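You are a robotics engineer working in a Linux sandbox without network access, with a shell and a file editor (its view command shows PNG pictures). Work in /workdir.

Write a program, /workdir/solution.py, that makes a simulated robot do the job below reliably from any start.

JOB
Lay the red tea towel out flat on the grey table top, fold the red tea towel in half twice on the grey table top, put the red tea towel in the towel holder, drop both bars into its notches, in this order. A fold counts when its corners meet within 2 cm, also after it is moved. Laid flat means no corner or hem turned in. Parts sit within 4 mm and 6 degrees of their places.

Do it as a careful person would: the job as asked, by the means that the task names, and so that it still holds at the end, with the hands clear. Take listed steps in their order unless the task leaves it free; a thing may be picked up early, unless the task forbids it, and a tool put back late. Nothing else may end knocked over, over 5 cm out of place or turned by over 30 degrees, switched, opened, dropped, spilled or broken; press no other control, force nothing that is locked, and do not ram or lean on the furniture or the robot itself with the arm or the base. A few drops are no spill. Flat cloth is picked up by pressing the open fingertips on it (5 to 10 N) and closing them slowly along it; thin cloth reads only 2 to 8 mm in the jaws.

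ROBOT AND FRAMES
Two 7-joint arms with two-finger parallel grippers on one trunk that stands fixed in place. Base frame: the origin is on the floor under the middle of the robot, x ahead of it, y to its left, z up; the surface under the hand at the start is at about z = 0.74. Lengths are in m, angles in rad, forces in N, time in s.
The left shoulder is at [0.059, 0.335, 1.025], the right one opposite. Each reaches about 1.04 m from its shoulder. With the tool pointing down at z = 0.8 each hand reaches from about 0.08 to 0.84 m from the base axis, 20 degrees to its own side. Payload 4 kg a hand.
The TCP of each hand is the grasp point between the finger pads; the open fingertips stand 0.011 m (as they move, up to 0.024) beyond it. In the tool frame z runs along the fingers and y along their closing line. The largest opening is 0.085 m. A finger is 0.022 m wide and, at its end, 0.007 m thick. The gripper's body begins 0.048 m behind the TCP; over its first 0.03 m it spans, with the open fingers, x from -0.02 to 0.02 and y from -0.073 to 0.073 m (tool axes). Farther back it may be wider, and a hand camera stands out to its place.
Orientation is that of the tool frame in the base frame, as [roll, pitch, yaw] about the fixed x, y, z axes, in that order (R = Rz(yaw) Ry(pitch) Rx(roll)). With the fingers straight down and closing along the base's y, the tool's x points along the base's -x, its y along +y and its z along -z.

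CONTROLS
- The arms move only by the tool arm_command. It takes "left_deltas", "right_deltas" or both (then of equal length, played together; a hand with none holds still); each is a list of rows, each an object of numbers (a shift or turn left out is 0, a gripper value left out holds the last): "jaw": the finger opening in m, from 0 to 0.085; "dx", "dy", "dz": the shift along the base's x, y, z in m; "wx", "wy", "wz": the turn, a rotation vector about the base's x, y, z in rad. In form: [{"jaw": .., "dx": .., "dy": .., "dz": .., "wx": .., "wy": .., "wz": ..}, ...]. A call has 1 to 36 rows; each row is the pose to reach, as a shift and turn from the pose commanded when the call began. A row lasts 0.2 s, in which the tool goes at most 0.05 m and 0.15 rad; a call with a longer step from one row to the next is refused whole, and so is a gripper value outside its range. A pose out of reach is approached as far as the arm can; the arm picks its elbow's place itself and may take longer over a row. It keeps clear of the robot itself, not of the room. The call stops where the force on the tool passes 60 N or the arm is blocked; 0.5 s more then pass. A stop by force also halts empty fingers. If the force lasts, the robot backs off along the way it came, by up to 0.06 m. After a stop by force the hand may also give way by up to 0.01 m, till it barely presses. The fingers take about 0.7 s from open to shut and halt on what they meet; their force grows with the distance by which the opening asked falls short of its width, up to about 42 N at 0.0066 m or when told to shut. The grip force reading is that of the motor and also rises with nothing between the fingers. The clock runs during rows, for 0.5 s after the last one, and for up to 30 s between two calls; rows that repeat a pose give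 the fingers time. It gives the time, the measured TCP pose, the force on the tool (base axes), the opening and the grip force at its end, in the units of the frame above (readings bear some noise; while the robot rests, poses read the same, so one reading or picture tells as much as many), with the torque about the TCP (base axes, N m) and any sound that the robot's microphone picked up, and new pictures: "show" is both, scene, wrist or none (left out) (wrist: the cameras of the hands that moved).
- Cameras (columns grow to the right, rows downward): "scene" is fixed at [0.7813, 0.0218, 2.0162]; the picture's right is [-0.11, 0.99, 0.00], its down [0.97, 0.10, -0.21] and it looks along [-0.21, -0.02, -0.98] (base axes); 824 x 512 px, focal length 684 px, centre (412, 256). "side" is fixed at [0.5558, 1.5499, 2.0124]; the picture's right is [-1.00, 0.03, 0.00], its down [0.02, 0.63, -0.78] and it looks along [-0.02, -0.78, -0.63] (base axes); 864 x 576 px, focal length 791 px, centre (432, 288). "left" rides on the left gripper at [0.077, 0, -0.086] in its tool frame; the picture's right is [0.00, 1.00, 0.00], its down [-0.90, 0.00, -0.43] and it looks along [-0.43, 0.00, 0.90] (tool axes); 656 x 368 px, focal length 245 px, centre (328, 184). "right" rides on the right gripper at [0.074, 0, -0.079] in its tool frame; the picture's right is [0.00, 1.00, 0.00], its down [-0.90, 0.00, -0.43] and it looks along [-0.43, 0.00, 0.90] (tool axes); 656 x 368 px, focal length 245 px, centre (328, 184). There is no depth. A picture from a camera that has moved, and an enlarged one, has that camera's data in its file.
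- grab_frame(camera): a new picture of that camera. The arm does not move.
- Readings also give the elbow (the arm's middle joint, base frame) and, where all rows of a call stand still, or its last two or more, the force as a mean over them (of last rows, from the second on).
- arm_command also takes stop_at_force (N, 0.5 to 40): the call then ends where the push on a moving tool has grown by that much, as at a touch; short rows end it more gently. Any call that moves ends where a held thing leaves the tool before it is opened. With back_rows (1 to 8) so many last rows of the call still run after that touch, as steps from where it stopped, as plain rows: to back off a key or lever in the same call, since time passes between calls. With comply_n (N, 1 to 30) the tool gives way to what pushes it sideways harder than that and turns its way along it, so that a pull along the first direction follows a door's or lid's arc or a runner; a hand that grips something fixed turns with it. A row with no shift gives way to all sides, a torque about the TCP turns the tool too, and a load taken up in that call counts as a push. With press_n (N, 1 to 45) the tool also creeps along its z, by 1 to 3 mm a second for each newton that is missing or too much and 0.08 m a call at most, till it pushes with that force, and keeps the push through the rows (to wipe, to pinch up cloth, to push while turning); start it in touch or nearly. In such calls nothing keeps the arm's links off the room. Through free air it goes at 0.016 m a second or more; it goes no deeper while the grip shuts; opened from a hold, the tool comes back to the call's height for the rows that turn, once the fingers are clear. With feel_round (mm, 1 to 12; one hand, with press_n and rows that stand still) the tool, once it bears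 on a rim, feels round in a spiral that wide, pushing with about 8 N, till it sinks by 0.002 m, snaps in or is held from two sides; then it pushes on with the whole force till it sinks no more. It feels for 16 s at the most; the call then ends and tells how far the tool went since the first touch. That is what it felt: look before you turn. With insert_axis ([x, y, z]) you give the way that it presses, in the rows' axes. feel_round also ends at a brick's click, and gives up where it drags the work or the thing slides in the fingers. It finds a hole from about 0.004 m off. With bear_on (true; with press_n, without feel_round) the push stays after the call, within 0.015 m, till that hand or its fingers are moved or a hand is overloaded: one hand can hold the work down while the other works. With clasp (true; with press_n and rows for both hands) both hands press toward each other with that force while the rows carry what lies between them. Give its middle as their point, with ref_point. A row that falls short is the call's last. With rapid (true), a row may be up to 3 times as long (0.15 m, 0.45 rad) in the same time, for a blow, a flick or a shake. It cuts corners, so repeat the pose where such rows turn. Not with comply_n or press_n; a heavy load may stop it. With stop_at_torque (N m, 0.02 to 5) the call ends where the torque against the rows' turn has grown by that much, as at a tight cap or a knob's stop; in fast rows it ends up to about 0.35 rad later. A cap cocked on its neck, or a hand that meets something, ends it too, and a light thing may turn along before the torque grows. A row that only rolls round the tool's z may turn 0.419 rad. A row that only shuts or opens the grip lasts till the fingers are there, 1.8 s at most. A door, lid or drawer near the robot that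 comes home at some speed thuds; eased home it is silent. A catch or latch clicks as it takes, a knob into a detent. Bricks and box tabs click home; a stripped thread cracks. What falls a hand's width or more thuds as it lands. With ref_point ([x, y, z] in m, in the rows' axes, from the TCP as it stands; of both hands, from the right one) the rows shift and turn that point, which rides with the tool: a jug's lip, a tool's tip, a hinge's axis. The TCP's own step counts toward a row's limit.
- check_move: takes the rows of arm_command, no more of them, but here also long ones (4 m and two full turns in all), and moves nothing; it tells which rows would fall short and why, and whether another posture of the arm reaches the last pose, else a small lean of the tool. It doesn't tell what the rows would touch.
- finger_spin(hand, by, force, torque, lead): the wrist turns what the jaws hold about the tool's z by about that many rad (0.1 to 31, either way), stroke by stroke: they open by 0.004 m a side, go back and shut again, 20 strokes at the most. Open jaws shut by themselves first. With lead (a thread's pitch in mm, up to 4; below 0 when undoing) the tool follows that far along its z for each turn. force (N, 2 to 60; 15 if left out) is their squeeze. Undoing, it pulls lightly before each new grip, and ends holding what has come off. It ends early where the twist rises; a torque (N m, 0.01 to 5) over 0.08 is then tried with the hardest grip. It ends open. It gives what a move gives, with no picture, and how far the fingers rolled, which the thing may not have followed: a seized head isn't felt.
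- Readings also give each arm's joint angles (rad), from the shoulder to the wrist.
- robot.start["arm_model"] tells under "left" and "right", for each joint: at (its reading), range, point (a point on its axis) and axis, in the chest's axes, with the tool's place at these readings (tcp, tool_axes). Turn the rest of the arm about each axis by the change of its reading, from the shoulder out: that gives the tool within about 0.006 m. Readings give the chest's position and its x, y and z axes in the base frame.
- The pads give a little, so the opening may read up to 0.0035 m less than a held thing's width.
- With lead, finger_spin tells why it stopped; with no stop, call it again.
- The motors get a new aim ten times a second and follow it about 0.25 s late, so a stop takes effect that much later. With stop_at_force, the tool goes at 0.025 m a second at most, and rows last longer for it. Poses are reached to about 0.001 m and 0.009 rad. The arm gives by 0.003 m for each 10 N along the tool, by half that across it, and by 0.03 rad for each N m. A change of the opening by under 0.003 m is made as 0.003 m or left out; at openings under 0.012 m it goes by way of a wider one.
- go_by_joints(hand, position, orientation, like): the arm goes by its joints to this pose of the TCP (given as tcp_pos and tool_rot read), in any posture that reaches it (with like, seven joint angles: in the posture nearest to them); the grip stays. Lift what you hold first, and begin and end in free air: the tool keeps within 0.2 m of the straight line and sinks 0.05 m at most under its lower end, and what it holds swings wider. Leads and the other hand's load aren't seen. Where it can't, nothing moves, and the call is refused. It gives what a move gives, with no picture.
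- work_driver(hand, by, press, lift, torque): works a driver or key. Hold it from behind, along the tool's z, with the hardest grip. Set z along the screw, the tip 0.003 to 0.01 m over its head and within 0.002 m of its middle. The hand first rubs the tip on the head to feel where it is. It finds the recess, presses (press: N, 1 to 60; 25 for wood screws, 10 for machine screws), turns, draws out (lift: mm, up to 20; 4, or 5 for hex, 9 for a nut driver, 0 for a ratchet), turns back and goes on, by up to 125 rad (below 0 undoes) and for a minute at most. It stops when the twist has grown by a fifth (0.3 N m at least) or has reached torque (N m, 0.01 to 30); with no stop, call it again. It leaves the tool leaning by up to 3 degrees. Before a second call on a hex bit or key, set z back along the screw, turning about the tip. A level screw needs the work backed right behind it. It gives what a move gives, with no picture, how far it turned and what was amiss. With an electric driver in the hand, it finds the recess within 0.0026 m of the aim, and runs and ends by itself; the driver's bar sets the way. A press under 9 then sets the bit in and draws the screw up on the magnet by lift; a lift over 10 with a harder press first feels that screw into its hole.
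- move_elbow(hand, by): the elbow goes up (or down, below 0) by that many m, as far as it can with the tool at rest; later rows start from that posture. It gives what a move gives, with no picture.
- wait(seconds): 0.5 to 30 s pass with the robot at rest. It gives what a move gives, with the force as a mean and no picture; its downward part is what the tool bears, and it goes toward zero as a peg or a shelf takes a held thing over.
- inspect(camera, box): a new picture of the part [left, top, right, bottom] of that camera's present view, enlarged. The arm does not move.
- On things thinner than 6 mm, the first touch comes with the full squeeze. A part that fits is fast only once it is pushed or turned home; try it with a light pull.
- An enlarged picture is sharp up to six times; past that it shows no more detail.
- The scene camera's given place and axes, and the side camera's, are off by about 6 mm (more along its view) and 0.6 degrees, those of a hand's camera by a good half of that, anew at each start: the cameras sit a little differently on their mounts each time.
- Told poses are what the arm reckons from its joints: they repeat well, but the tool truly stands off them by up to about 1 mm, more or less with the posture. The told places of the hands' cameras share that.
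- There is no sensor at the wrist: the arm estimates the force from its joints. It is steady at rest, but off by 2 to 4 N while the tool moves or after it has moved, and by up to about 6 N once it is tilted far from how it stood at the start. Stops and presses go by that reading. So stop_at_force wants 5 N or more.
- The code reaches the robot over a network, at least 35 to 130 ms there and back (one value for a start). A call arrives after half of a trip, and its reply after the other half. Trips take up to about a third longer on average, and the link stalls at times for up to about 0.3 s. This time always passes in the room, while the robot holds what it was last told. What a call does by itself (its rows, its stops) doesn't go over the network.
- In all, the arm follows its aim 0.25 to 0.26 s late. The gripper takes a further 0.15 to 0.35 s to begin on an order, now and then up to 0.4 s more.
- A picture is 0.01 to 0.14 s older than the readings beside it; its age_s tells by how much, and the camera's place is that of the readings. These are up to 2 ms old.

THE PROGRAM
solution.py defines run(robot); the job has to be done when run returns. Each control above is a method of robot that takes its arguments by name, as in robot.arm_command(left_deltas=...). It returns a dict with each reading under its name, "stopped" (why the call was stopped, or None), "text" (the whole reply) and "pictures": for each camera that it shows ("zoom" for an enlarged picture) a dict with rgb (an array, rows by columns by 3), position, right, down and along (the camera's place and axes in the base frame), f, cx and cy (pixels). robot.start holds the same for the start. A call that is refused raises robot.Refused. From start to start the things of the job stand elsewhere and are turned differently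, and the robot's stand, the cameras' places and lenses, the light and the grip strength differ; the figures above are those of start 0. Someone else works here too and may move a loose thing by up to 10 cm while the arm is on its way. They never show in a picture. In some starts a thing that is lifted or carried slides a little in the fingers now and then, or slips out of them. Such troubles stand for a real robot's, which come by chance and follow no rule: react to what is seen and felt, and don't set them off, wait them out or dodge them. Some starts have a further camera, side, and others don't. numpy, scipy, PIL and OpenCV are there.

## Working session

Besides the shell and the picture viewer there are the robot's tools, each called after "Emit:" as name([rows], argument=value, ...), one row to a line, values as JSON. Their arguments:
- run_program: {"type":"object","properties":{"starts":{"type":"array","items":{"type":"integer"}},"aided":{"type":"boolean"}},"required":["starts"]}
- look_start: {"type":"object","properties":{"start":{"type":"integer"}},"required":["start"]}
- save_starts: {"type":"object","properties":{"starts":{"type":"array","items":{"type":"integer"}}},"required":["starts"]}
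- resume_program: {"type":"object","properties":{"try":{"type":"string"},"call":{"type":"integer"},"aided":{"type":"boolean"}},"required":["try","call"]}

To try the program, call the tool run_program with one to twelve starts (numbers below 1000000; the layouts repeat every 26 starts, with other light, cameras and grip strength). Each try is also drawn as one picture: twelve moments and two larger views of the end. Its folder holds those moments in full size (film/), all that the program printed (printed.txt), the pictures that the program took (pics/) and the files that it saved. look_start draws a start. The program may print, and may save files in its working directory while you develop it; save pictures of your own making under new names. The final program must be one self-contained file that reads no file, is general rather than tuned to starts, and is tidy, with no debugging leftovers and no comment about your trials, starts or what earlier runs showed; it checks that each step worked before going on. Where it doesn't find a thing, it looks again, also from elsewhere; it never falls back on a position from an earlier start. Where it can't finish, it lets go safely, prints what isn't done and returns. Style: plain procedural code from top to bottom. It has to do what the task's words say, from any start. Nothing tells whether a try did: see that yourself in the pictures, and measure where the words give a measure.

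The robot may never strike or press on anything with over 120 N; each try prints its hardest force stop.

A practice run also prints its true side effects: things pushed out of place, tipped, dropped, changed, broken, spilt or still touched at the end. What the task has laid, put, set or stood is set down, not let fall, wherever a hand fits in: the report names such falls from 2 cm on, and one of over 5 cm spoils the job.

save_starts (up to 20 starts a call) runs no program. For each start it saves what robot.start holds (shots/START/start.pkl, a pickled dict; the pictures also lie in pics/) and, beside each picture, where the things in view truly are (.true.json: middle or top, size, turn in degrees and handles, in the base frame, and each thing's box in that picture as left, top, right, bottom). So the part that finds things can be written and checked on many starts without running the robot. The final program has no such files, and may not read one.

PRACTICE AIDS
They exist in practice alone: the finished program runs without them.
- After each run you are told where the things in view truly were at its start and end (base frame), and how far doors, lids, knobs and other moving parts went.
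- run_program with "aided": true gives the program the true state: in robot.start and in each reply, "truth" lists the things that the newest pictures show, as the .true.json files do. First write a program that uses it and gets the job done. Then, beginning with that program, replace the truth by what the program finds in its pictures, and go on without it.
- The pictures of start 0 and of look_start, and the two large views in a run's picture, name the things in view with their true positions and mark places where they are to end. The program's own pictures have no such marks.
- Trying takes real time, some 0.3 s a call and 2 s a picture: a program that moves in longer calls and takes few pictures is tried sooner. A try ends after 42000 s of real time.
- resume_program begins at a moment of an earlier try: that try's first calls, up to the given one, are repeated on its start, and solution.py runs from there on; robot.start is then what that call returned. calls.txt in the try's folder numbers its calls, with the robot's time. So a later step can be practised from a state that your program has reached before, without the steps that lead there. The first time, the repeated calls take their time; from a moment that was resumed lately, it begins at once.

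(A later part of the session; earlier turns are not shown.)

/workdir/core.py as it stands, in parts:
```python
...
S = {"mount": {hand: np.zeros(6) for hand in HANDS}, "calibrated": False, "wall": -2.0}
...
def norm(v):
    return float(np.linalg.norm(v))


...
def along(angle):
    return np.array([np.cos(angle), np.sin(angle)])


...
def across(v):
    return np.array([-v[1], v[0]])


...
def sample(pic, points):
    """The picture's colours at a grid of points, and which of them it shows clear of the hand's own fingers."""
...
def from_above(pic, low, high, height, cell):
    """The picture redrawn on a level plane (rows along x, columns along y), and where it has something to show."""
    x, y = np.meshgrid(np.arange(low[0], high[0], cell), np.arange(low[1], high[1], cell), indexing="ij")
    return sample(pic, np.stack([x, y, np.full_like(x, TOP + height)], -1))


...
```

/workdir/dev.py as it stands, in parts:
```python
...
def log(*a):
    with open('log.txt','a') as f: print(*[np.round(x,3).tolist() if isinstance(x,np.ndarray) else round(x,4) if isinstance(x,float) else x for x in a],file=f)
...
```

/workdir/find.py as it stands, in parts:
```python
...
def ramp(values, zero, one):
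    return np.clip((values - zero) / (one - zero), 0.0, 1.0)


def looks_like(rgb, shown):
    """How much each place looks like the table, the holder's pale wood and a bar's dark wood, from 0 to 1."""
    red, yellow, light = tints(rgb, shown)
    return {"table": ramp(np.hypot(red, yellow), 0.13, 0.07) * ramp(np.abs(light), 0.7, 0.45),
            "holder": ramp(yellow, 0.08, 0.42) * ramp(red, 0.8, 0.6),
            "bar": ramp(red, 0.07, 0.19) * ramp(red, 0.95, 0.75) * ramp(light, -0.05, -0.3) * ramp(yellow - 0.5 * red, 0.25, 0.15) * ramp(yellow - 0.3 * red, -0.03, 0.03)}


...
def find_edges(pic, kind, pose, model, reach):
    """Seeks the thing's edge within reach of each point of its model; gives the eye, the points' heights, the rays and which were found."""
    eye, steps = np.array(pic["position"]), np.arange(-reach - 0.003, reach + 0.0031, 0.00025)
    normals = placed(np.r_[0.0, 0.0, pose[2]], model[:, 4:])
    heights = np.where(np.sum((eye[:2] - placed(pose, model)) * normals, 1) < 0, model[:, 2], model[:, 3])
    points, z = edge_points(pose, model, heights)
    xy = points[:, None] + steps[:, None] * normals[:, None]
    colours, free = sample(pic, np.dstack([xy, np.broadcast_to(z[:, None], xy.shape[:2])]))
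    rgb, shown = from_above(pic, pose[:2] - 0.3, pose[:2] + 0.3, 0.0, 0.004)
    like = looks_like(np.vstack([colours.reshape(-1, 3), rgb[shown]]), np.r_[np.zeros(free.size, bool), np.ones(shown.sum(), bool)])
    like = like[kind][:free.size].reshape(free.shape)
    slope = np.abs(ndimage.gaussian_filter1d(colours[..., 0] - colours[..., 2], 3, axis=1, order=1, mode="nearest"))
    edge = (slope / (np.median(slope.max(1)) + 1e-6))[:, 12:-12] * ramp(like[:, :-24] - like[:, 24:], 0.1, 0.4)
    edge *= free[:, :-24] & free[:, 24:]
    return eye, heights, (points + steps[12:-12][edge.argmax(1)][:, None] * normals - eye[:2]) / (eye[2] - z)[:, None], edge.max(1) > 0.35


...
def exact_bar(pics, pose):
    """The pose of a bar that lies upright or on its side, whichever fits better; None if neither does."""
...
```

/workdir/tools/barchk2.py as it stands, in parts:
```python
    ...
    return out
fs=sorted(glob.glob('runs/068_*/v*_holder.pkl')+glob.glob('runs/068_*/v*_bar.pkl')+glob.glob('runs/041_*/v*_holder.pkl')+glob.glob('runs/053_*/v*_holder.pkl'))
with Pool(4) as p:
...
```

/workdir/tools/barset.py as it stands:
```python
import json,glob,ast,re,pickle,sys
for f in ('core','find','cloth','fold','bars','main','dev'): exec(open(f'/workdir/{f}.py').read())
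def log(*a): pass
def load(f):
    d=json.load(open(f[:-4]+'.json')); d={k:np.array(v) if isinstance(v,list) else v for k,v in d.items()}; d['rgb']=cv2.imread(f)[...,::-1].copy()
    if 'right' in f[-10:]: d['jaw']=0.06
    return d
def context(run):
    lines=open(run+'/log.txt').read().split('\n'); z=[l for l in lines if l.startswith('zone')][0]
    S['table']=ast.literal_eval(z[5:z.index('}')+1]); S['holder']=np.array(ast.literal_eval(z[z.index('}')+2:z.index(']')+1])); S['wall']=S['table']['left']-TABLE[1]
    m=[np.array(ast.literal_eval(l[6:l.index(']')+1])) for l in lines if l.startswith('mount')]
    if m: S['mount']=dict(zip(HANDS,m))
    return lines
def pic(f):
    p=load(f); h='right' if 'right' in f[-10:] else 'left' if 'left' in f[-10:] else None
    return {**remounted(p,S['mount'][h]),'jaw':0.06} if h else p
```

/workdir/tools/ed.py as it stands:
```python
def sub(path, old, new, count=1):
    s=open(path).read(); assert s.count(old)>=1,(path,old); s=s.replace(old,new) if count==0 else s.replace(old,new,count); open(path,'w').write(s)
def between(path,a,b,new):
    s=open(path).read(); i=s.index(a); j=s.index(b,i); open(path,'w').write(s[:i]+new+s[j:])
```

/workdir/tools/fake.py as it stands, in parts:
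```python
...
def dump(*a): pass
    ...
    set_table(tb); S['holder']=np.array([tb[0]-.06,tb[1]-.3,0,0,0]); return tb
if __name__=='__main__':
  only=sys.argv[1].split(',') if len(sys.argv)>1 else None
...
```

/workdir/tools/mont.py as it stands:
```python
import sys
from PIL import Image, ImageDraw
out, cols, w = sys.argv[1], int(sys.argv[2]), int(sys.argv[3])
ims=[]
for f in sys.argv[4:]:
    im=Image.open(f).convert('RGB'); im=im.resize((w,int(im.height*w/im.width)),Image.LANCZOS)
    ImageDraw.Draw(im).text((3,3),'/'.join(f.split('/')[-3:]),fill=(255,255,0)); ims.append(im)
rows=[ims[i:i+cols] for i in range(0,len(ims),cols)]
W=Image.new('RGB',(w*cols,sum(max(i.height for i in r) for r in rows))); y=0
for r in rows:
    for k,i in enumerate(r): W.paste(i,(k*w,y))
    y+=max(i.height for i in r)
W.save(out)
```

View /tmp/m.png

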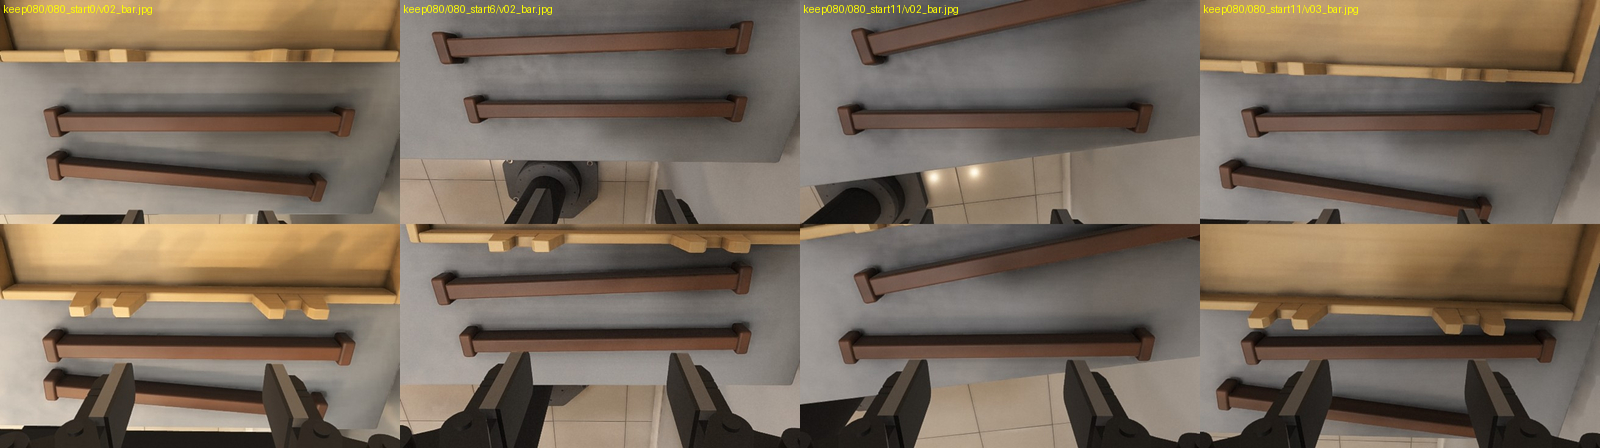

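```bash
cd /workdir; cat > tools/barfit.py <<'E'
exec(open('/workdir/tools/barset.py').read())
import os
CASES=[]
if os.path.exists('/tmp/barcases.pkl'): CASES=pickle.load(open('/tmp/barcases.pkl','rb'))
else:
  for run in sorted(glob.glob('/workdir/keep08*/*')):
    lines=context(run); bl=[l for l in lines if l.startswith('bar [')]; seen=[]
    for f,l in zip(sorted(glob.glob(run+'/v*_bar.pkl'),key=lambda f:int(f.split('/v')[-1].split('_')[0])),bl):
        rough=np.array(ast.literal_eval(l[4:l.index(']')+1])); tr=ast.literal_eval(l[l.index('[(['):])
        t=min(tr,key=lambda t:norm(np.array(t[0][:2])-rough[:2])+0.3*abs(t[0][2]-.751-rough[3]))
        key=(tuple(t[0]),len(tr) and tuple(map(lambda x:tuple(x[0]),tr)))
        if seen.count(key)>=2: continue
        seen.append(key); CASES.append((f[9:],pickle.load(open(f,'rb'))[0],rough,t))
  pickle.dump(CASES,open('/tmp/barcases.pkl','wb'))
def one(c):
    f,pics,rough,t=c; S['fit']=()
    b=exact_bar(pics,rough)
    if b is None: return f,t,None,S.get('fit')
    d=b[:2]-t[0][:2]
    return f,t,np.r_[d@along(b[2]),d@across(along(b[2])),b[3]+.751-t[0][2],b[4]],S.get('fit')
def report(v=True):
    from multiprocessing import Pool
    with Pool(6) as p: R=p.map(one,CASES)
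    E=np.array([r[2] for r in R if r[2] is not None and not r[1][2]])
    print(len(R),'none',sum(r[2] is None for r in R),'mean',(E.mean(0)*1e3).round(1),'sd',(E.std(0)*1e3).round(1),'max',(np.abs(E).max(0)*1e3).round(1))
    for f,t,e,fit in R:
        if v and (e is None or np.abs(e[:3]).max()>.0035 or t[2] or abs(e[3])>.02): print(f[8:-8],t,None if e is None else (e*1e3).round(1),fit)
if __name__=='__main__': report(len(sys.argv)>1)
E
nproc; time python3 tools/barfit.py
```

```text
2Traceback (most recent call last):
  File "/workdir/tools/barfit.py", line 9, in <module>
    rough=np.array(ast.literal_eval(l[4:l.index(']')+1])); tr=ast.literal_eval(l[l.index('[(['):])
                                                                                 ~~~~~~~^^^^^^^
ValueError: substring not found

real	0m1.286s
user	0m0.813s
sys	0m0.249s
```

```bash
cd /workdir; python3 - <<'E'
exec(open('/workdir/tools/ed.py').read())
sub('tools/barfit.py',"        rough=np.array","        if '[([' not in l: continue\n        rough=np.array")
sub('tools/barfit.py',"Pool(6)","Pool(2)")
E
time python3 tools/barfit.py; cat > /tmp/t11.py <<'E'
exec(open('/workdir/tools/barfit.py').read().replace("if __name__=='__main__'","if 0"))
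for c in [c for c in CASES if 'start0/' in c[0] or 'start6/' in c[0]][::4][:2]:
    f,pics,rough,t=c; a=rough[2]
    for p in pics:
        v=np.arange(-0.024,0.0241,0.002)
        pts=np.array([[np.r_[np.array(t[0][:2])+u*along(a)+w*across(along(a)),t[0][2]] for w in v] for u in np.linspace(-.01,.01,5)])
        col,free=sample(p,pts); col=col.mean(0); rgb, shown = from_above(p, rough[:2] - 0.3, rough[:2] + 0.3, 0.0, 0.004)
        like = looks_like(np.vstack([col, rgb[shown]]), np.r_[np.zeros(len(col), bool), np.ones(shown.sum(), bool)])['bar'][:len(col)]
        print(f); print(col.T.round().astype(int)); print((like*9).round().astype(int)); print(free[2].astype(int))
E
python3 -c "
import numpy as np; np.set_printoptions(linewidth=200)
exec(open('/tmp/t11.py').read())"
```

```text
88 none 37 mean [ 0.3  0.5  0.8 -9.1] sd [ 1.7  0.8  4.9 14.5] max [ 4.9  1.8 21.3 55.6]
keep080/080_start0/v02_bar.pkl
[[117 115 114 114 112  98  86  76  59  64  88 116 119 120 122 125 126 117 114 117 119 124 125 126 127]
 [112 112 110 111 109  95  85  75  49  52  59  82  83  83  85  86  86 100 107 109 111 116 117 119 119]
 [108 108 107 107 105  93  83  74  43  43  43  65  65  65  66  66  65  89  98 100 101 106 106 108 109]]
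[0 0 0 0 0 0 0 0 2 5 9 9 9 9 9 9 9 1 0 0 0 0 0 0 0]
[1 1 1 1 1 1 1 1 1 1 1 1 1 1 1 1 1 1 1 1 1 1 1 1 1]
keep080/080_start0/v02_bar.pkl
[[132 133 126 113  98  87  39  47  49  48  52  79 140 143 147 148 152 155 149 153 158 164 164 162 156]
 [128 128 122 110  96  86  29  33  35  34  37  52 100  99 101 101 104 106 116 146 151 157 156 154 150]
 [123 123 118 106  93  84  24  25  27  27  28  37  78  74  75  75  76  77  95 138 142 147 147 145 142]]
[0 0 0 0 0 0 9 9 9 9 9 9 9 9 9 9 9 9 7 0 0 0 0 0 0]
[1 1 1 1 1 1 1 1 1 1 1 1 1 1 1 1 1 1 1 1 1 1 1 1 1]
keep080/080_start6/v02_bar.pkl
[[122 114 114 114 111 109  96  84  63  56  62  98 100 101 104 106 107  89  97 100 102 105 108 109 113]
 [119 112 111 112 109 107  94  82  59  47  42  74  74  74  75  76  76  69  92  96  96 100 101 103 107]
 [115 109 110 110 108 106  93  82  57  44  31  63  63  61  61  61  61  59  89  92  92  95  97  98 102]]
[0 0 0 0 0 0 0 0 0 0 9 9 9 9 9 9 9 8 0 0 0 0 0 0 0]
[1 1 1 1 1 1 1 1 1 1 1 1 1 1 1 1 1 1 1 1 1 1 1 1 1]
keep080/080_start6/v02_bar.pkl
[[126 123 122 119 104  89  56  32  36  39  41  47  94 105 107 112 118 121 119 141 135 141 145 150 152]
 [122 120 120 116 102  87  53  25  27  30  31  32  68  74  75  78  81  83  81 129 130 136 139 144 146]
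 [121 118 117 115 101  87  51  22  23  25  26  24  56  58  59  61  62  62  62 121 126 132 135 140 141]]
[0 0 0 0 0 0 0 4 8 9 9 9 9 9 9 9 9 9 9 0 0 0 0 0 0]
[1 1 1 1 1 1 1 1 1 1 1 1 1 1 1 1 1 1 1 1 1 1 1 1 1]
real	0m5.492s
user	0m8.805s
sys	0m0.356s
```

```bash
cd /workdir; cat > /tmp/t12.py <<'E'
exec(open('/workdir/tools/barfit.py').read().replace("if __name__=='__main__'","if 0"))
src=open('/workdir/find.py').read(); i=src.index('    slope = np.abs(ndimage.gaussian_filter1d(colours'); j=src.index('    edge *= free')
g='ndimage.gaussian_filter1d'
V={'log':f'''    slope = np.linalg.norm({g}(np.log(colours + 6.0), 3, axis=1, order=1, mode="nearest"), axis=2)
    edge = np.sqrt(slope / 0.02)[:, 12:-12] * ramp(like[:, :-24] - like[:, 24:], 0.1, 0.4)
''',
'log2':f'''    slope = np.linalg.norm({g}(np.log(colours + 6.0), 3, axis=1, order=1, mode="nearest"), axis=2)
    edge = np.sqrt(slope / 0.02)[:, 12:-12] * ramp(like[:, 6:-18] - like[:, 18:-6], 0.1, 0.7)
''',
'like':f'''    edge = -{g}(like, 4, axis=1, order=1, mode="nearest")[:, 12:-12] * 10
''',
'lin':f'''    slope = np.linalg.norm({g}(colours, 3, axis=1, order=1, mode="nearest"), axis=2)
    edge = (slope / 3)[:, 12:-12] * ramp(like[:, 6:-18] - like[:, 18:-6], 0.1, 0.7)
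''',
'lin2':f'''    slope = np.linalg.norm({g}(colours, 3, axis=1, order=1, mode="nearest"), axis=2)
    edge = np.sqrt(slope / 3)[:, 12:-12] * (like[:, 4:-20] - like[:, 20:-4])
'''}
for k,v in V.items():
    exec(src[:i]+v+src[j:]); print(k,end=' '); report(False)
E
python3 /tmp/t12.py
```

```text
log 88 none 0 mean [-1.5  0.9 -0.3  5.7] sd [ 3.5  1.7  4.9 26.7] max [13.5  6.9 21.4 94.9]
log2 88 none 9 mean [-0.1  0.4 -0.  -1. ] sd [ 2.   1.6  4.3 17.5] max [  7.6   5.8  21.2 110. ]
like 88 none 19 mean [-0.4  0.5  0.1  3.8] sd [ 2.   1.1  3.9 19.7] max [ 7.6  2.9 21.2 80.8]
lin 88 none 14 mean [-0.2  0.5  0.5  0. ] sd [1.2 1.  3.9 9.3] max [ 4.9  2.8 21.4 48.4]
lin2 88 none 12 mean [-0.1  0.5  0.4 -0.5] sd [ 1.3  1.1  3.9 10.2] max [ 4.1  2.9 21.5 29.4]
```

```bash
cd /workdir; cat >> /tmp/t12.py <<'E'
E
sed -i 's/^for k,v in V.items():/for k,v in [(k,V[k]) for k in sys.argv[1:]]:/; s/report(False)/report(True)/' /tmp/t12.py; python3 /tmp/t12.py lin2 | cut -c1-170
```

```text
lin2 88 none 12 mean [-0.1  0.5  0.4 -0.5] sd [ 1.3  1.1  3.9 10.2] max [ 4.1  2.9 21.5 29.4]
080_start1/v09 ([0.584, -0.783, 0.788], -76.0, 43) [-16.6   0.4  -2.4  53.1] (0.56, 0.35)
080_start1/v11 ([0.618, -0.794, 0.793], -90.0, 0) None ()
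080_start1/v12 ([0.618, -0.794, 0.793], -90.0, 0) None ()
080_start13/v05 ([0.569, -0.393, 0.793], 90.0, 0) [-4.1  1.8  3.3 16.7] (0.7,)
080_start13/v07 ([0.569, -0.393, 0.793], 90.0, 0) [-4.1  1.8  3.  16.4] (0.73,)
080_start13/v09 ([0.535, -0.283, 0.788], 86.0, 120) [ -5.    1.   -3.  -77.7] (0.42, 0.56)
080_start13/v13 ([0.705, 0.175, 0.753], 2.0, 90) [-0.4  0.2 -0.  19.6] (0.97,)
080_start13/v15 ([0.698, 0.162, 0.753], -179.0, 90) [ -0.3   0.5   0.1 -17. ] (0.92,)
080_start17/v02 ([0.32, -0.611, 0.751], 176.0, 0) [  1.6   1.4  -0.9 -22. ] (0.89,)
080_start17/v14 ([0.516, -0.644, 0.793], 90.0, 0) None ()
080_start17/v17 ([0.468, -0.524, 0.79], 85.0, 128) [ -7.3  -1.2  -3.3 -63.2] (0.5,)
080_start18/v05 ([0.721, -0.344, 0.802], 91.0, 7) None ()
080_start18/v06 ([0.721, -0.344, 0.802], 91.0, 7) [  5.   -3.3  -5.2 -70.9] (0.44,)
080_start18/v10 ([0.72, -0.345, 0.793], 90.0, 0) None ()
080_start18/v12 ([0.72, -0.345, 0.793], 90.0, 0) None ()
080_start18/v16 ([0.72, -0.344, 0.793], 90.0, 0) [ -2.3   1.1   5.5 -12.5] (0.72, 0.56)
080_start18/v18 ([0.72, -0.344, 0.793], 90.0, 0) None ()
080_start18/v20 ([0.717, -0.344, 0.793], 90.0, 0) None ()
080_start18/v21 ([0.717, -0.344, 0.793], 90.0, 0) None ()
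080_start4/v13 ([0.519, -0.744, 0.793], 90.0, 0) None ()
080_start4/v14 ([0.519, -0.744, 0.793], 90.0, 0) None ()
080_start4/v16 ([0.345, -0.633, 0.771], -128.0, 10) [ -0.7  -0.5  -0.8 130. ] (0.9, 0.7)
080_start9/v05 ([0.668, -0.694, 0.793], -90.0, 0) None ()
080_start9/v06 ([0.668, -0.694, 0.793], -90.0, 0) [ -1.2   1.6   5.4 -29.4] (0.62,)
080_start9/v16 ([0.668, -0.694, 0.793], -90.0, 0) [  1.2   1.6  21.5 -21.9] (0.74, 0.8)
080_start9/v17 ([0.666, -0.694, 0.815], -90.0, 0) [  3.1   1.7   0.1 -21.6] (0.73, 0.76)
080_start9/v19 ([0.668, -0.694, 0.793], -90.0, 0) [-1.5  0.8 21.3  4.8] (0.76, 0.76)
```

```bash
cd /workdir; k=keep080/080_start; python3 tools/mont.py /tmp/m.png 4 400 ${k}1/v11_bar.jpg ${k}18/v10_bar.jpg ${k}4/v13_bar.jpg ${k}13/v13_bar.jpg; cat > /tmp/t11.py <<'E'
exec(open('/workdir/tools/barfit.py').read().replace("if __name__=='__main__'","if 0"))
np.set_printoptions(linewidth=200)
for c in [c for c in CASES if any(k in c[0] for k in ('start1/v11','start18/v10','start4/v13'))]:
    f,pics,rough,t=c; a=rough[2]; print(f,rough)
    for p in pics:
        v=np.arange(-0.024,0.0241,0.002)
        pts=np.array([[np.r_[np.array(t[0][:2])+u*along(a)+w*across(along(a)),t[0][2]] for w in v] for u in np.linspace(-.01,.01,5)])
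        col,free=sample(p,pts); col=col.mean(0); rgb, shown = from_above(p, rough[:2] - 0.3, rough[:2] + 0.3, 0.0, 0.004)
        like = looks_like(np.vstack([col, rgb[shown]]), np.r_[np.zeros(len(col), bool), np.ones(shown.sum(), bool)])['bar'][:len(col)]
        print(col.T.round().astype(int)); print((like*9).round().astype(int),free[2].astype(int))
E
python3 /tmp/t11.py
```

```text
keep080/080_start1/v11_bar.pkl [ 0.615 -0.79   0.     0.055  0.   ]
[[132 132 132 132 130 128 126  75  76  75  71  69  67  74  70  77  81 103 130 133 139 146 146 149 151]
 [ 95  95  95  95  94  92  94  48  49  48  46  46  45  50  42  48  50  71  95  98 103 109 109 112 114]
 [ 57  56  58  58  56  55  62  32  35  34  33  34  33  38  25  28  29  43  59  61  65  69  69  70  72]]
[0 0 0 0 0 0 2 9 9 9 9 9 9 9 7 3 3 0 0 0 0 0 0 0 0] [1 1 1 1 1 1 1 1 1 1 1 1 1 1 1 1 1 1 1 1 1 1 1 1 1]
[[157 157 155 153 152  82  81  79  76  73  69  72  66  65  67  70  73  73  73 118 122 128 132 134 132]
 [112 112 111 109 111  53  53  52  50  49  47  49  41  38  39  40  42  42  42  86  87  92  95  97  95]
 [ 66  66  66  64  70  33  38  37  37  36  34  37  27  21  21  22  23  22  19  54  53  56  58  59  58]]
[0 0 0 0 0 6 9 9 9 9 9 9 9 2 2 2 2 0 0 0 0 0 0 0 0] [1 1 1 1 1 1 1 1 1 1 1 1 1 1 1 1 1 1 1 1 1 1 1 1 1]
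keep080/080_start18/v10_bar.pkl [ 0.714 -0.342  0.     0.055  0.   ]
[[159 159 161 161 159 154 149 105  83  86  90  94  97 101 101 103 104 154 159 166 169 173 174 176 178]
 [121 121 122 122 120 114 109  73  54  57  59  61  63  66  63  66  67 116 120 125 127 131 133 133 135]
 [ 76  76  76  75  73  68  66  45  40  42  43  44  45  48  43  41  39  73  74  78  79  81  83  83  84]]
[0 0 0 0 0 0 0 3 9 9 9 9 9 9 9 7 1 0 0 0 0 0 0 0 0] [1 1 1 1 1 1 1 1 1 1 1 1 1 1 1 1 1 1 1 1 1 1 1 1 1]
[[155 156 155 153 153 105  78  80  84  87  90  92  91  81  75  72  71  71  80 136 138 141 144 143 143]
 [114 115 114 113 114  74  50  51  53  54  56  57  54  45  42  40  41  40  47  96  97 100 102 102 102]
 [ 68  69  68  68  71  46  34  35  36  37  38  39  34  23  21  20  21  21  23  56  55  57  59  58  59]]
[0 0 0 0 0 4 9 9 9 9 9 9 9 2 0 0 1 0 0 0 0 0 0 0 0] [1 1 1 1 1 1 1 1 1 1 1 1 1 1 1 1 1 1 1 1 1 1 1 1 1]
keep080/080_start4/v13_bar.pkl [ 0.517 -0.741  0.     0.055  0.   ]
[[166 166 167 168 166 159 149 115  90  91  94  95  98  99 104 102  96 151 162 168 168 173 175 179 182]
 [126 126 127 128 126 119 110  83  61  61  63  63  66  66  68  66  63 114 124 129 129 133 135 138 140]
 [ 79  79  80  81  79  75  68  54  46  46  47  47  49  49  48  41  38  76  80  82  83  85  85  87  89]]
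[0 0 0 0 0 0 0 5 9 9 9 9 9 9 9 7 4 0 0 0 0 0 0 0 0] [1 1 1 1 1 1 1 1 1 1 1 1 1 1 1 1 1 1 1 1 1 1 1 1 1]
[[131 131 130 129 131 103  64  65  66  68  70  71  71  67  64  61  59  58  59 102 111 115 119 120 119]
 [ 94  94  93  93  95  75  42  42  43  44  45  45  43  38  36  35  34  34  34  74  80  82  85  86  85]
 [ 55  55  54  55  57  50  29  29  30  30  31  31  27  19  18  18  18  17  17  46  47  49  51  52  51]]
[0 0 0 0 0 6 9 9 9 9 9 9 9 0 0 1 1 0 0 2 0 0 0 0 0] [1 1 1 1 1 1 1 1 1 1 1 1 1 1 1 1 1 1 1 1 1 1 1 1 1]
```

View /tmp/m.png

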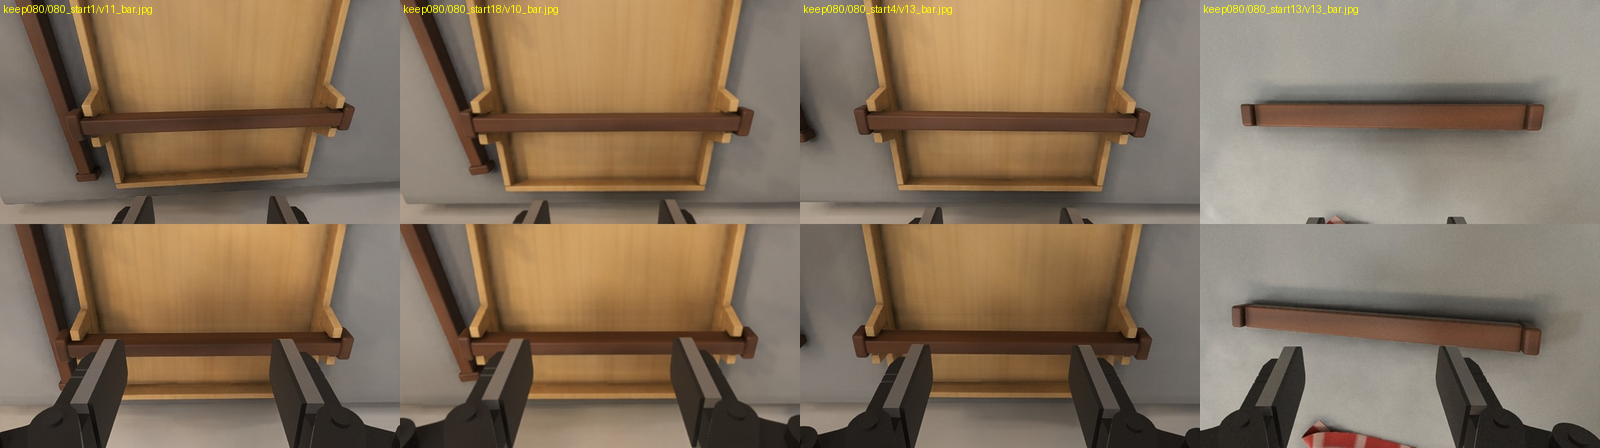

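```bash
cd /workdir; python3 - <<'E'
exec(open('/workdir/tools/ed.py').read())
sub('find.py','ramp(yellow - 0.5 * red, 0.25, 0.15) * ramp(yellow - 0.3 * red, -0.03, 0.03)}','ramp(yellow - 0.3 * red, -0.03, 0.03)\n            * ramp(yellow - 0.5 * red + 0.4 * np.minimum(light + 0.45, 0.0), 0.25, 0.15)}')
E
python3 /tmp/t12.py lin2 lin| cut -c1-170; for s in 7 13 4 1 17; do echo "== $s"; grep -A1 "^\[side\|^\[tilted\|^plan" keep080/080_start$s/log.txt | grep -v "^       \[\[\|^--" | sed 's/l:\[.*r:/r:/' | cut -c1-170 | head -14; done
```

```text
lin2 88 none 4 mean [-0.3  0.5  0.1 -1.9] sd [ 1.4  1.2  2.2 12.6] max [ 5.6  5.3  9.7 40.9]
080_start0/v06 ([0.284, -0.263, 0.751], -5.0, 0) [ -2.3   5.3  -9.7 -20.3] (0.8, 0.64)
080_start1/v09 ([0.584, -0.783, 0.788], -76.0, 43) [-13.2   0.3  -1.5  19.2] (0.59, 0.44)
080_start1/v12 ([0.618, -0.794, 0.793], -90.0, 0) [-5.6  0.8  3.  35.6] (0.69,)
080_start13/v09 ([0.535, -0.283, 0.788], 86.0, 120) [   7.4    6.1    6.6 -169.3] (0.43,)
080_start13/v13 ([0.705, 0.175, 0.753], 2.0, 90) [-0.6  0.2 -0.2 21.4] (0.97,)
080_start13/v15 ([0.698, 0.162, 0.753], -179.0, 90) [ -0.3   0.5   0.2 -16.1] (0.92,)
080_start17/v02 ([0.32, -0.611, 0.751], 176.0, 0) [  1.6   1.4  -0.9 -22. ] (0.89,)
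080_start17/v17 ([0.468, -0.524, 0.79], 85.0, 128) [ 5.800e+00  2.000e-01  2.000e+00 -2.307e+02] (0.36, 0.5)
080_start18/v05 ([0.721, -0.344, 0.802], 91.0, 7) [  2.1  -2.5  -0.2 -72.8] (0.5,)
080_start18/v06 ([0.721, -0.344, 0.802], 91.0, 7) None ()
080_start18/v10 ([0.72, -0.345, 0.793], 90.0, 0) [  0.2   1.2   5.5 -39.2] (0.76,)
080_start18/v12 ([0.72, -0.345, 0.793], 90.0, 0) [ -0.2   1.2   5.5 -29.3] (0.65,)
080_start18/v16 ([0.72, -0.344, 0.793], 90.0, 0) [ -0.6   0.8   5.3 -31.6] (0.8, 0.64)
080_start18/v18 ([0.72, -0.344, 0.793], 90.0, 0) [ -0.6   0.6   4.5 -24.9] (0.82,)
080_start18/v20 ([0.717, -0.344, 0.793], 90.0, 0) [  0.7  -0.3   3.5 -23.5] (0.8,)
080_start18/v21 ([0.717, -0.344, 0.793], 90.0, 0) [  2.3  -0.4   3.3 -40.9] (0.7,)
080_start4/v16 ([0.345, -0.633, 0.771], -128.0, 10) [ -1.3  -0.4  -0.8 135.3] (0.8, 0.59)
080_start9/v05 ([0.668, -0.694, 0.793], -90.0, 0) [-3.9  1.3  5.  -2.5] (0.68,)
080_start9/v06 ([0.668, -0.694, 0.793], -90.0, 0) [ -2.7   1.5   5.1 -12.4] (0.69, 0.52)
080_start9/v16 ([0.668, -0.694, 0.793], -90.0, 0) None ()
080_start9/v17 ([0.666, -0.694, 0.815], -90.0, 0) None ()
080_start9/v19 ([0.668, -0.694, 0.793], -90.0, 0) None ()
lin 88 none 4 mean [-0.2  0.4  0.2 -2.1] sd [ 1.1  1.   1.9 10.2] max [ 3.6  2.8  5.4 39.2]
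080_start1/v09 ([0.584, -0.783, 0.788], -76.0, 43) [-12.   -0.   -1.5   4.3] (0.53, 0.41)
080_start1/v11 ([0.618, -0.794, 0.793], -90.0, 0) [-3.6  1.1  3.2 12.3] (0.67, 0.47)
080_start13/v09 ([0.535, -0.283, 0.788], 86.0, 120) [   6.6    6.     6.3 -161. ] (0.41,)
080_start13/v13 ([0.705, 0.175, 0.753], 2.0, 90) [-0.   0.2  0.3 14.8] (0.97,)
080_start13/v15 ([0.698, 0.162, 0.753], -179.0, 90) [ -0.6   0.5   0.4 -13.1] (0.6, 0.93)
080_start17/v17 ([0.468, -0.524, 0.79], 85.0, 128) [   2.4    2.1   -0.4 -183.7] (0.35,)
080_start18/v05 ([0.721, -0.344, 0.802], 91.0, 7) [  2.   -2.5  -0.4 -70.5] (0.5,)
080_start18/v06 ([0.721, -0.344, 0.802], 91.0, 7) None ()
080_start18/v10 ([0.72, -0.345, 0.793], 90.0, 0) [ -0.7   1.1   5.4 -28.7] (0.77,)
080_start18/v12 ([0.72, -0.345, 0.793], 90.0, 0) [ -0.9   1.2   5.3 -21.7] (0.65,)
080_start18/v16 ([0.72, -0.344, 0.793], 90.0, 0) [ -0.2   0.8   5.3 -35.7] (0.8,)
080_start18/v18 ([0.72, -0.344, 0.793], 90.0, 0) [ -0.4   0.6   4.4 -27.6] (0.82, 0.66)
080_start18/v20 ([0.717, -0.344, 0.793], 90.0, 0) [  0.6  -0.3   3.5 -22.5] (0.78,)
080_start18/v21 ([0.717, -0.344, 0.793], 90.0, 0) [  2.1  -0.4   3.5 -39.2] (0.7,)
080_start4/v16 ([0.345, -0.633, 0.771], -128.0, 10) [ -1.3  -0.4  -0.7 136.5] (0.81, 0.66)
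080_start9/v05 ([0.668, -0.694, 0.793], -90.0, 0) [ -2.4   1.3   5.2 -17.7] (0.66,)
080_start9/v06 ([0.668, -0.694, 0.793], -90.0, 0) [-3.   1.5  4.9 -8.9] (0.68, 0.53)
080_start9/v16 ([0.668, -0.694, 0.793], -90.0, 0) None ()
080_start9/v17 ([0.666, -0.694, 0.815], -90.0, 0) None ()
080_start9/v19 ([0.668, -0.694, 0.793], -90.0, 0) None ()
== 7
plan 1.6417 3.1447 0.0 0.1
[bar] t=38.7 real=89 r:[0.269, -0.491, 0.744] y94 w=0.0148 F=[1.8, 1.4, 2.2]
plan 2.241 3.1442 0.0 0.0
   elbow right -0.009 -0.2187 -0.197 1.6 None
plan 1.6392 3.1447 0.0 0.0
[bar] t=98.1 real=228 r:[0.328, -0.405, 0.743] y94 w=0.0144 F=[-0.8, 0.5, 1.1]
== 13
plan 1.6702 3.1447 0.0 0.0
[bar] t=37.5 real=82 r:[0.334, -0.236, 0.743] y96 w=0.0144 F=[-3.0, 1.8, -1.3]
plan 1.5769 3.1452 0.0 0.0
   elbow right 0.026 -0.6177 -0.628 3.0 None
plan 2.8697 3.1449 0.0 0.0
[bar] t=121.3 real=273 r:[0.526, -0.277, 0.779] y164 w=0.0267 F=[-1.1, 2.6, 0.0]
[side] t=125.2 real=281 r:[0.527, -0.28, 0.784] y164 w=0.0273 F=[-1.0, 2.6, -0.5]
plan 4.6815 3.1477 0.06 -0.5
[bar] t=172.1 real=376 r:[0.703, 0.119, 0.747] y268 w=0.0219 F=[-1.5, 0.1, -0.3]
[side] t=175.4 real=383 r:[0.703, 0.12, 0.753] y268 w=0.0219 F=[-2.5, 0.4, -0.4]
[tilted] t=181.3 real=396 r:[0.68, 0.107, 0.758] y286 w=0.0219 F=[-2.4, -0.1, 0.6]
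plan 4.7303 3.1474 0.08 -0.5
   elbow right -0.386 0.4264 0.4 4.0 None
== 4
plan 4.6411 3.1378 0.0 0.0
[bar] t=86.5 real=202 r:[0.334, -0.632, 0.743] y266 w=0.0148 F=[-1.2, 1.3, 1.0]
plan 1.6075 3.1362 0.0 0.0
   elbow right -0.054 -0.6973 -0.675 2.9 None
plan 2.4569 3.136 0.0 0.0
[bar] t=163.7 real=354 r:[0.344, -0.633, 0.763] y141 w=0.0148 F=[-1.1, 0.3, 0.1]
== 1
plan 4.6365 3.1388 0.0 -0.2
[bar] t=48.8 real=107 r:[0.386, -0.739, 0.745] y266 w=0.0147 F=[-0.8, 0.1, -0.1]
plan 3.297 3.1388 0.0 -0.2
[bar] t=87.0 real=203 r:[0.573, -0.784, 0.781] y188 w=0.0147 F=[0.8, 1.3, -0.6]
plan 1.5913 3.1416 0.0 -0.2
   elbow right -0.012 -0.6687 -0.625 2.8 None
== 17
plan 4.6484 3.1411 0.0 0.0
[bar] t=81.6 real=197 r:[0.319, -0.61, 0.744] y266 w=0.0145 F=[0.1, -0.2, 2.3]
plan 1.5859 3.1401 0.0 0.1
[bar] t=121.1 real=279 r:[0.265, -0.494, 0.744] y91 w=0.0148 F=[0.8, -1.4, 0.8]
plan 2.8577 3.1406 0.0 0.0
[bar] t=146.0 real=331 r:[0.459, -0.521, 0.78] y163 w=0.0264 F=[0.8, 1.3, 0.8]
[side] t=149.4 real=337 r:[0.459, -0.522, 0.785] y164 w=0.0267 F=[1.0, 2.0, 0.4]
[tilted] t=158.8 real=358 r:[0.68, -0.099, 0.756] y270 w=0.0264 F=[-2.3, -0.9, 3.8]
```

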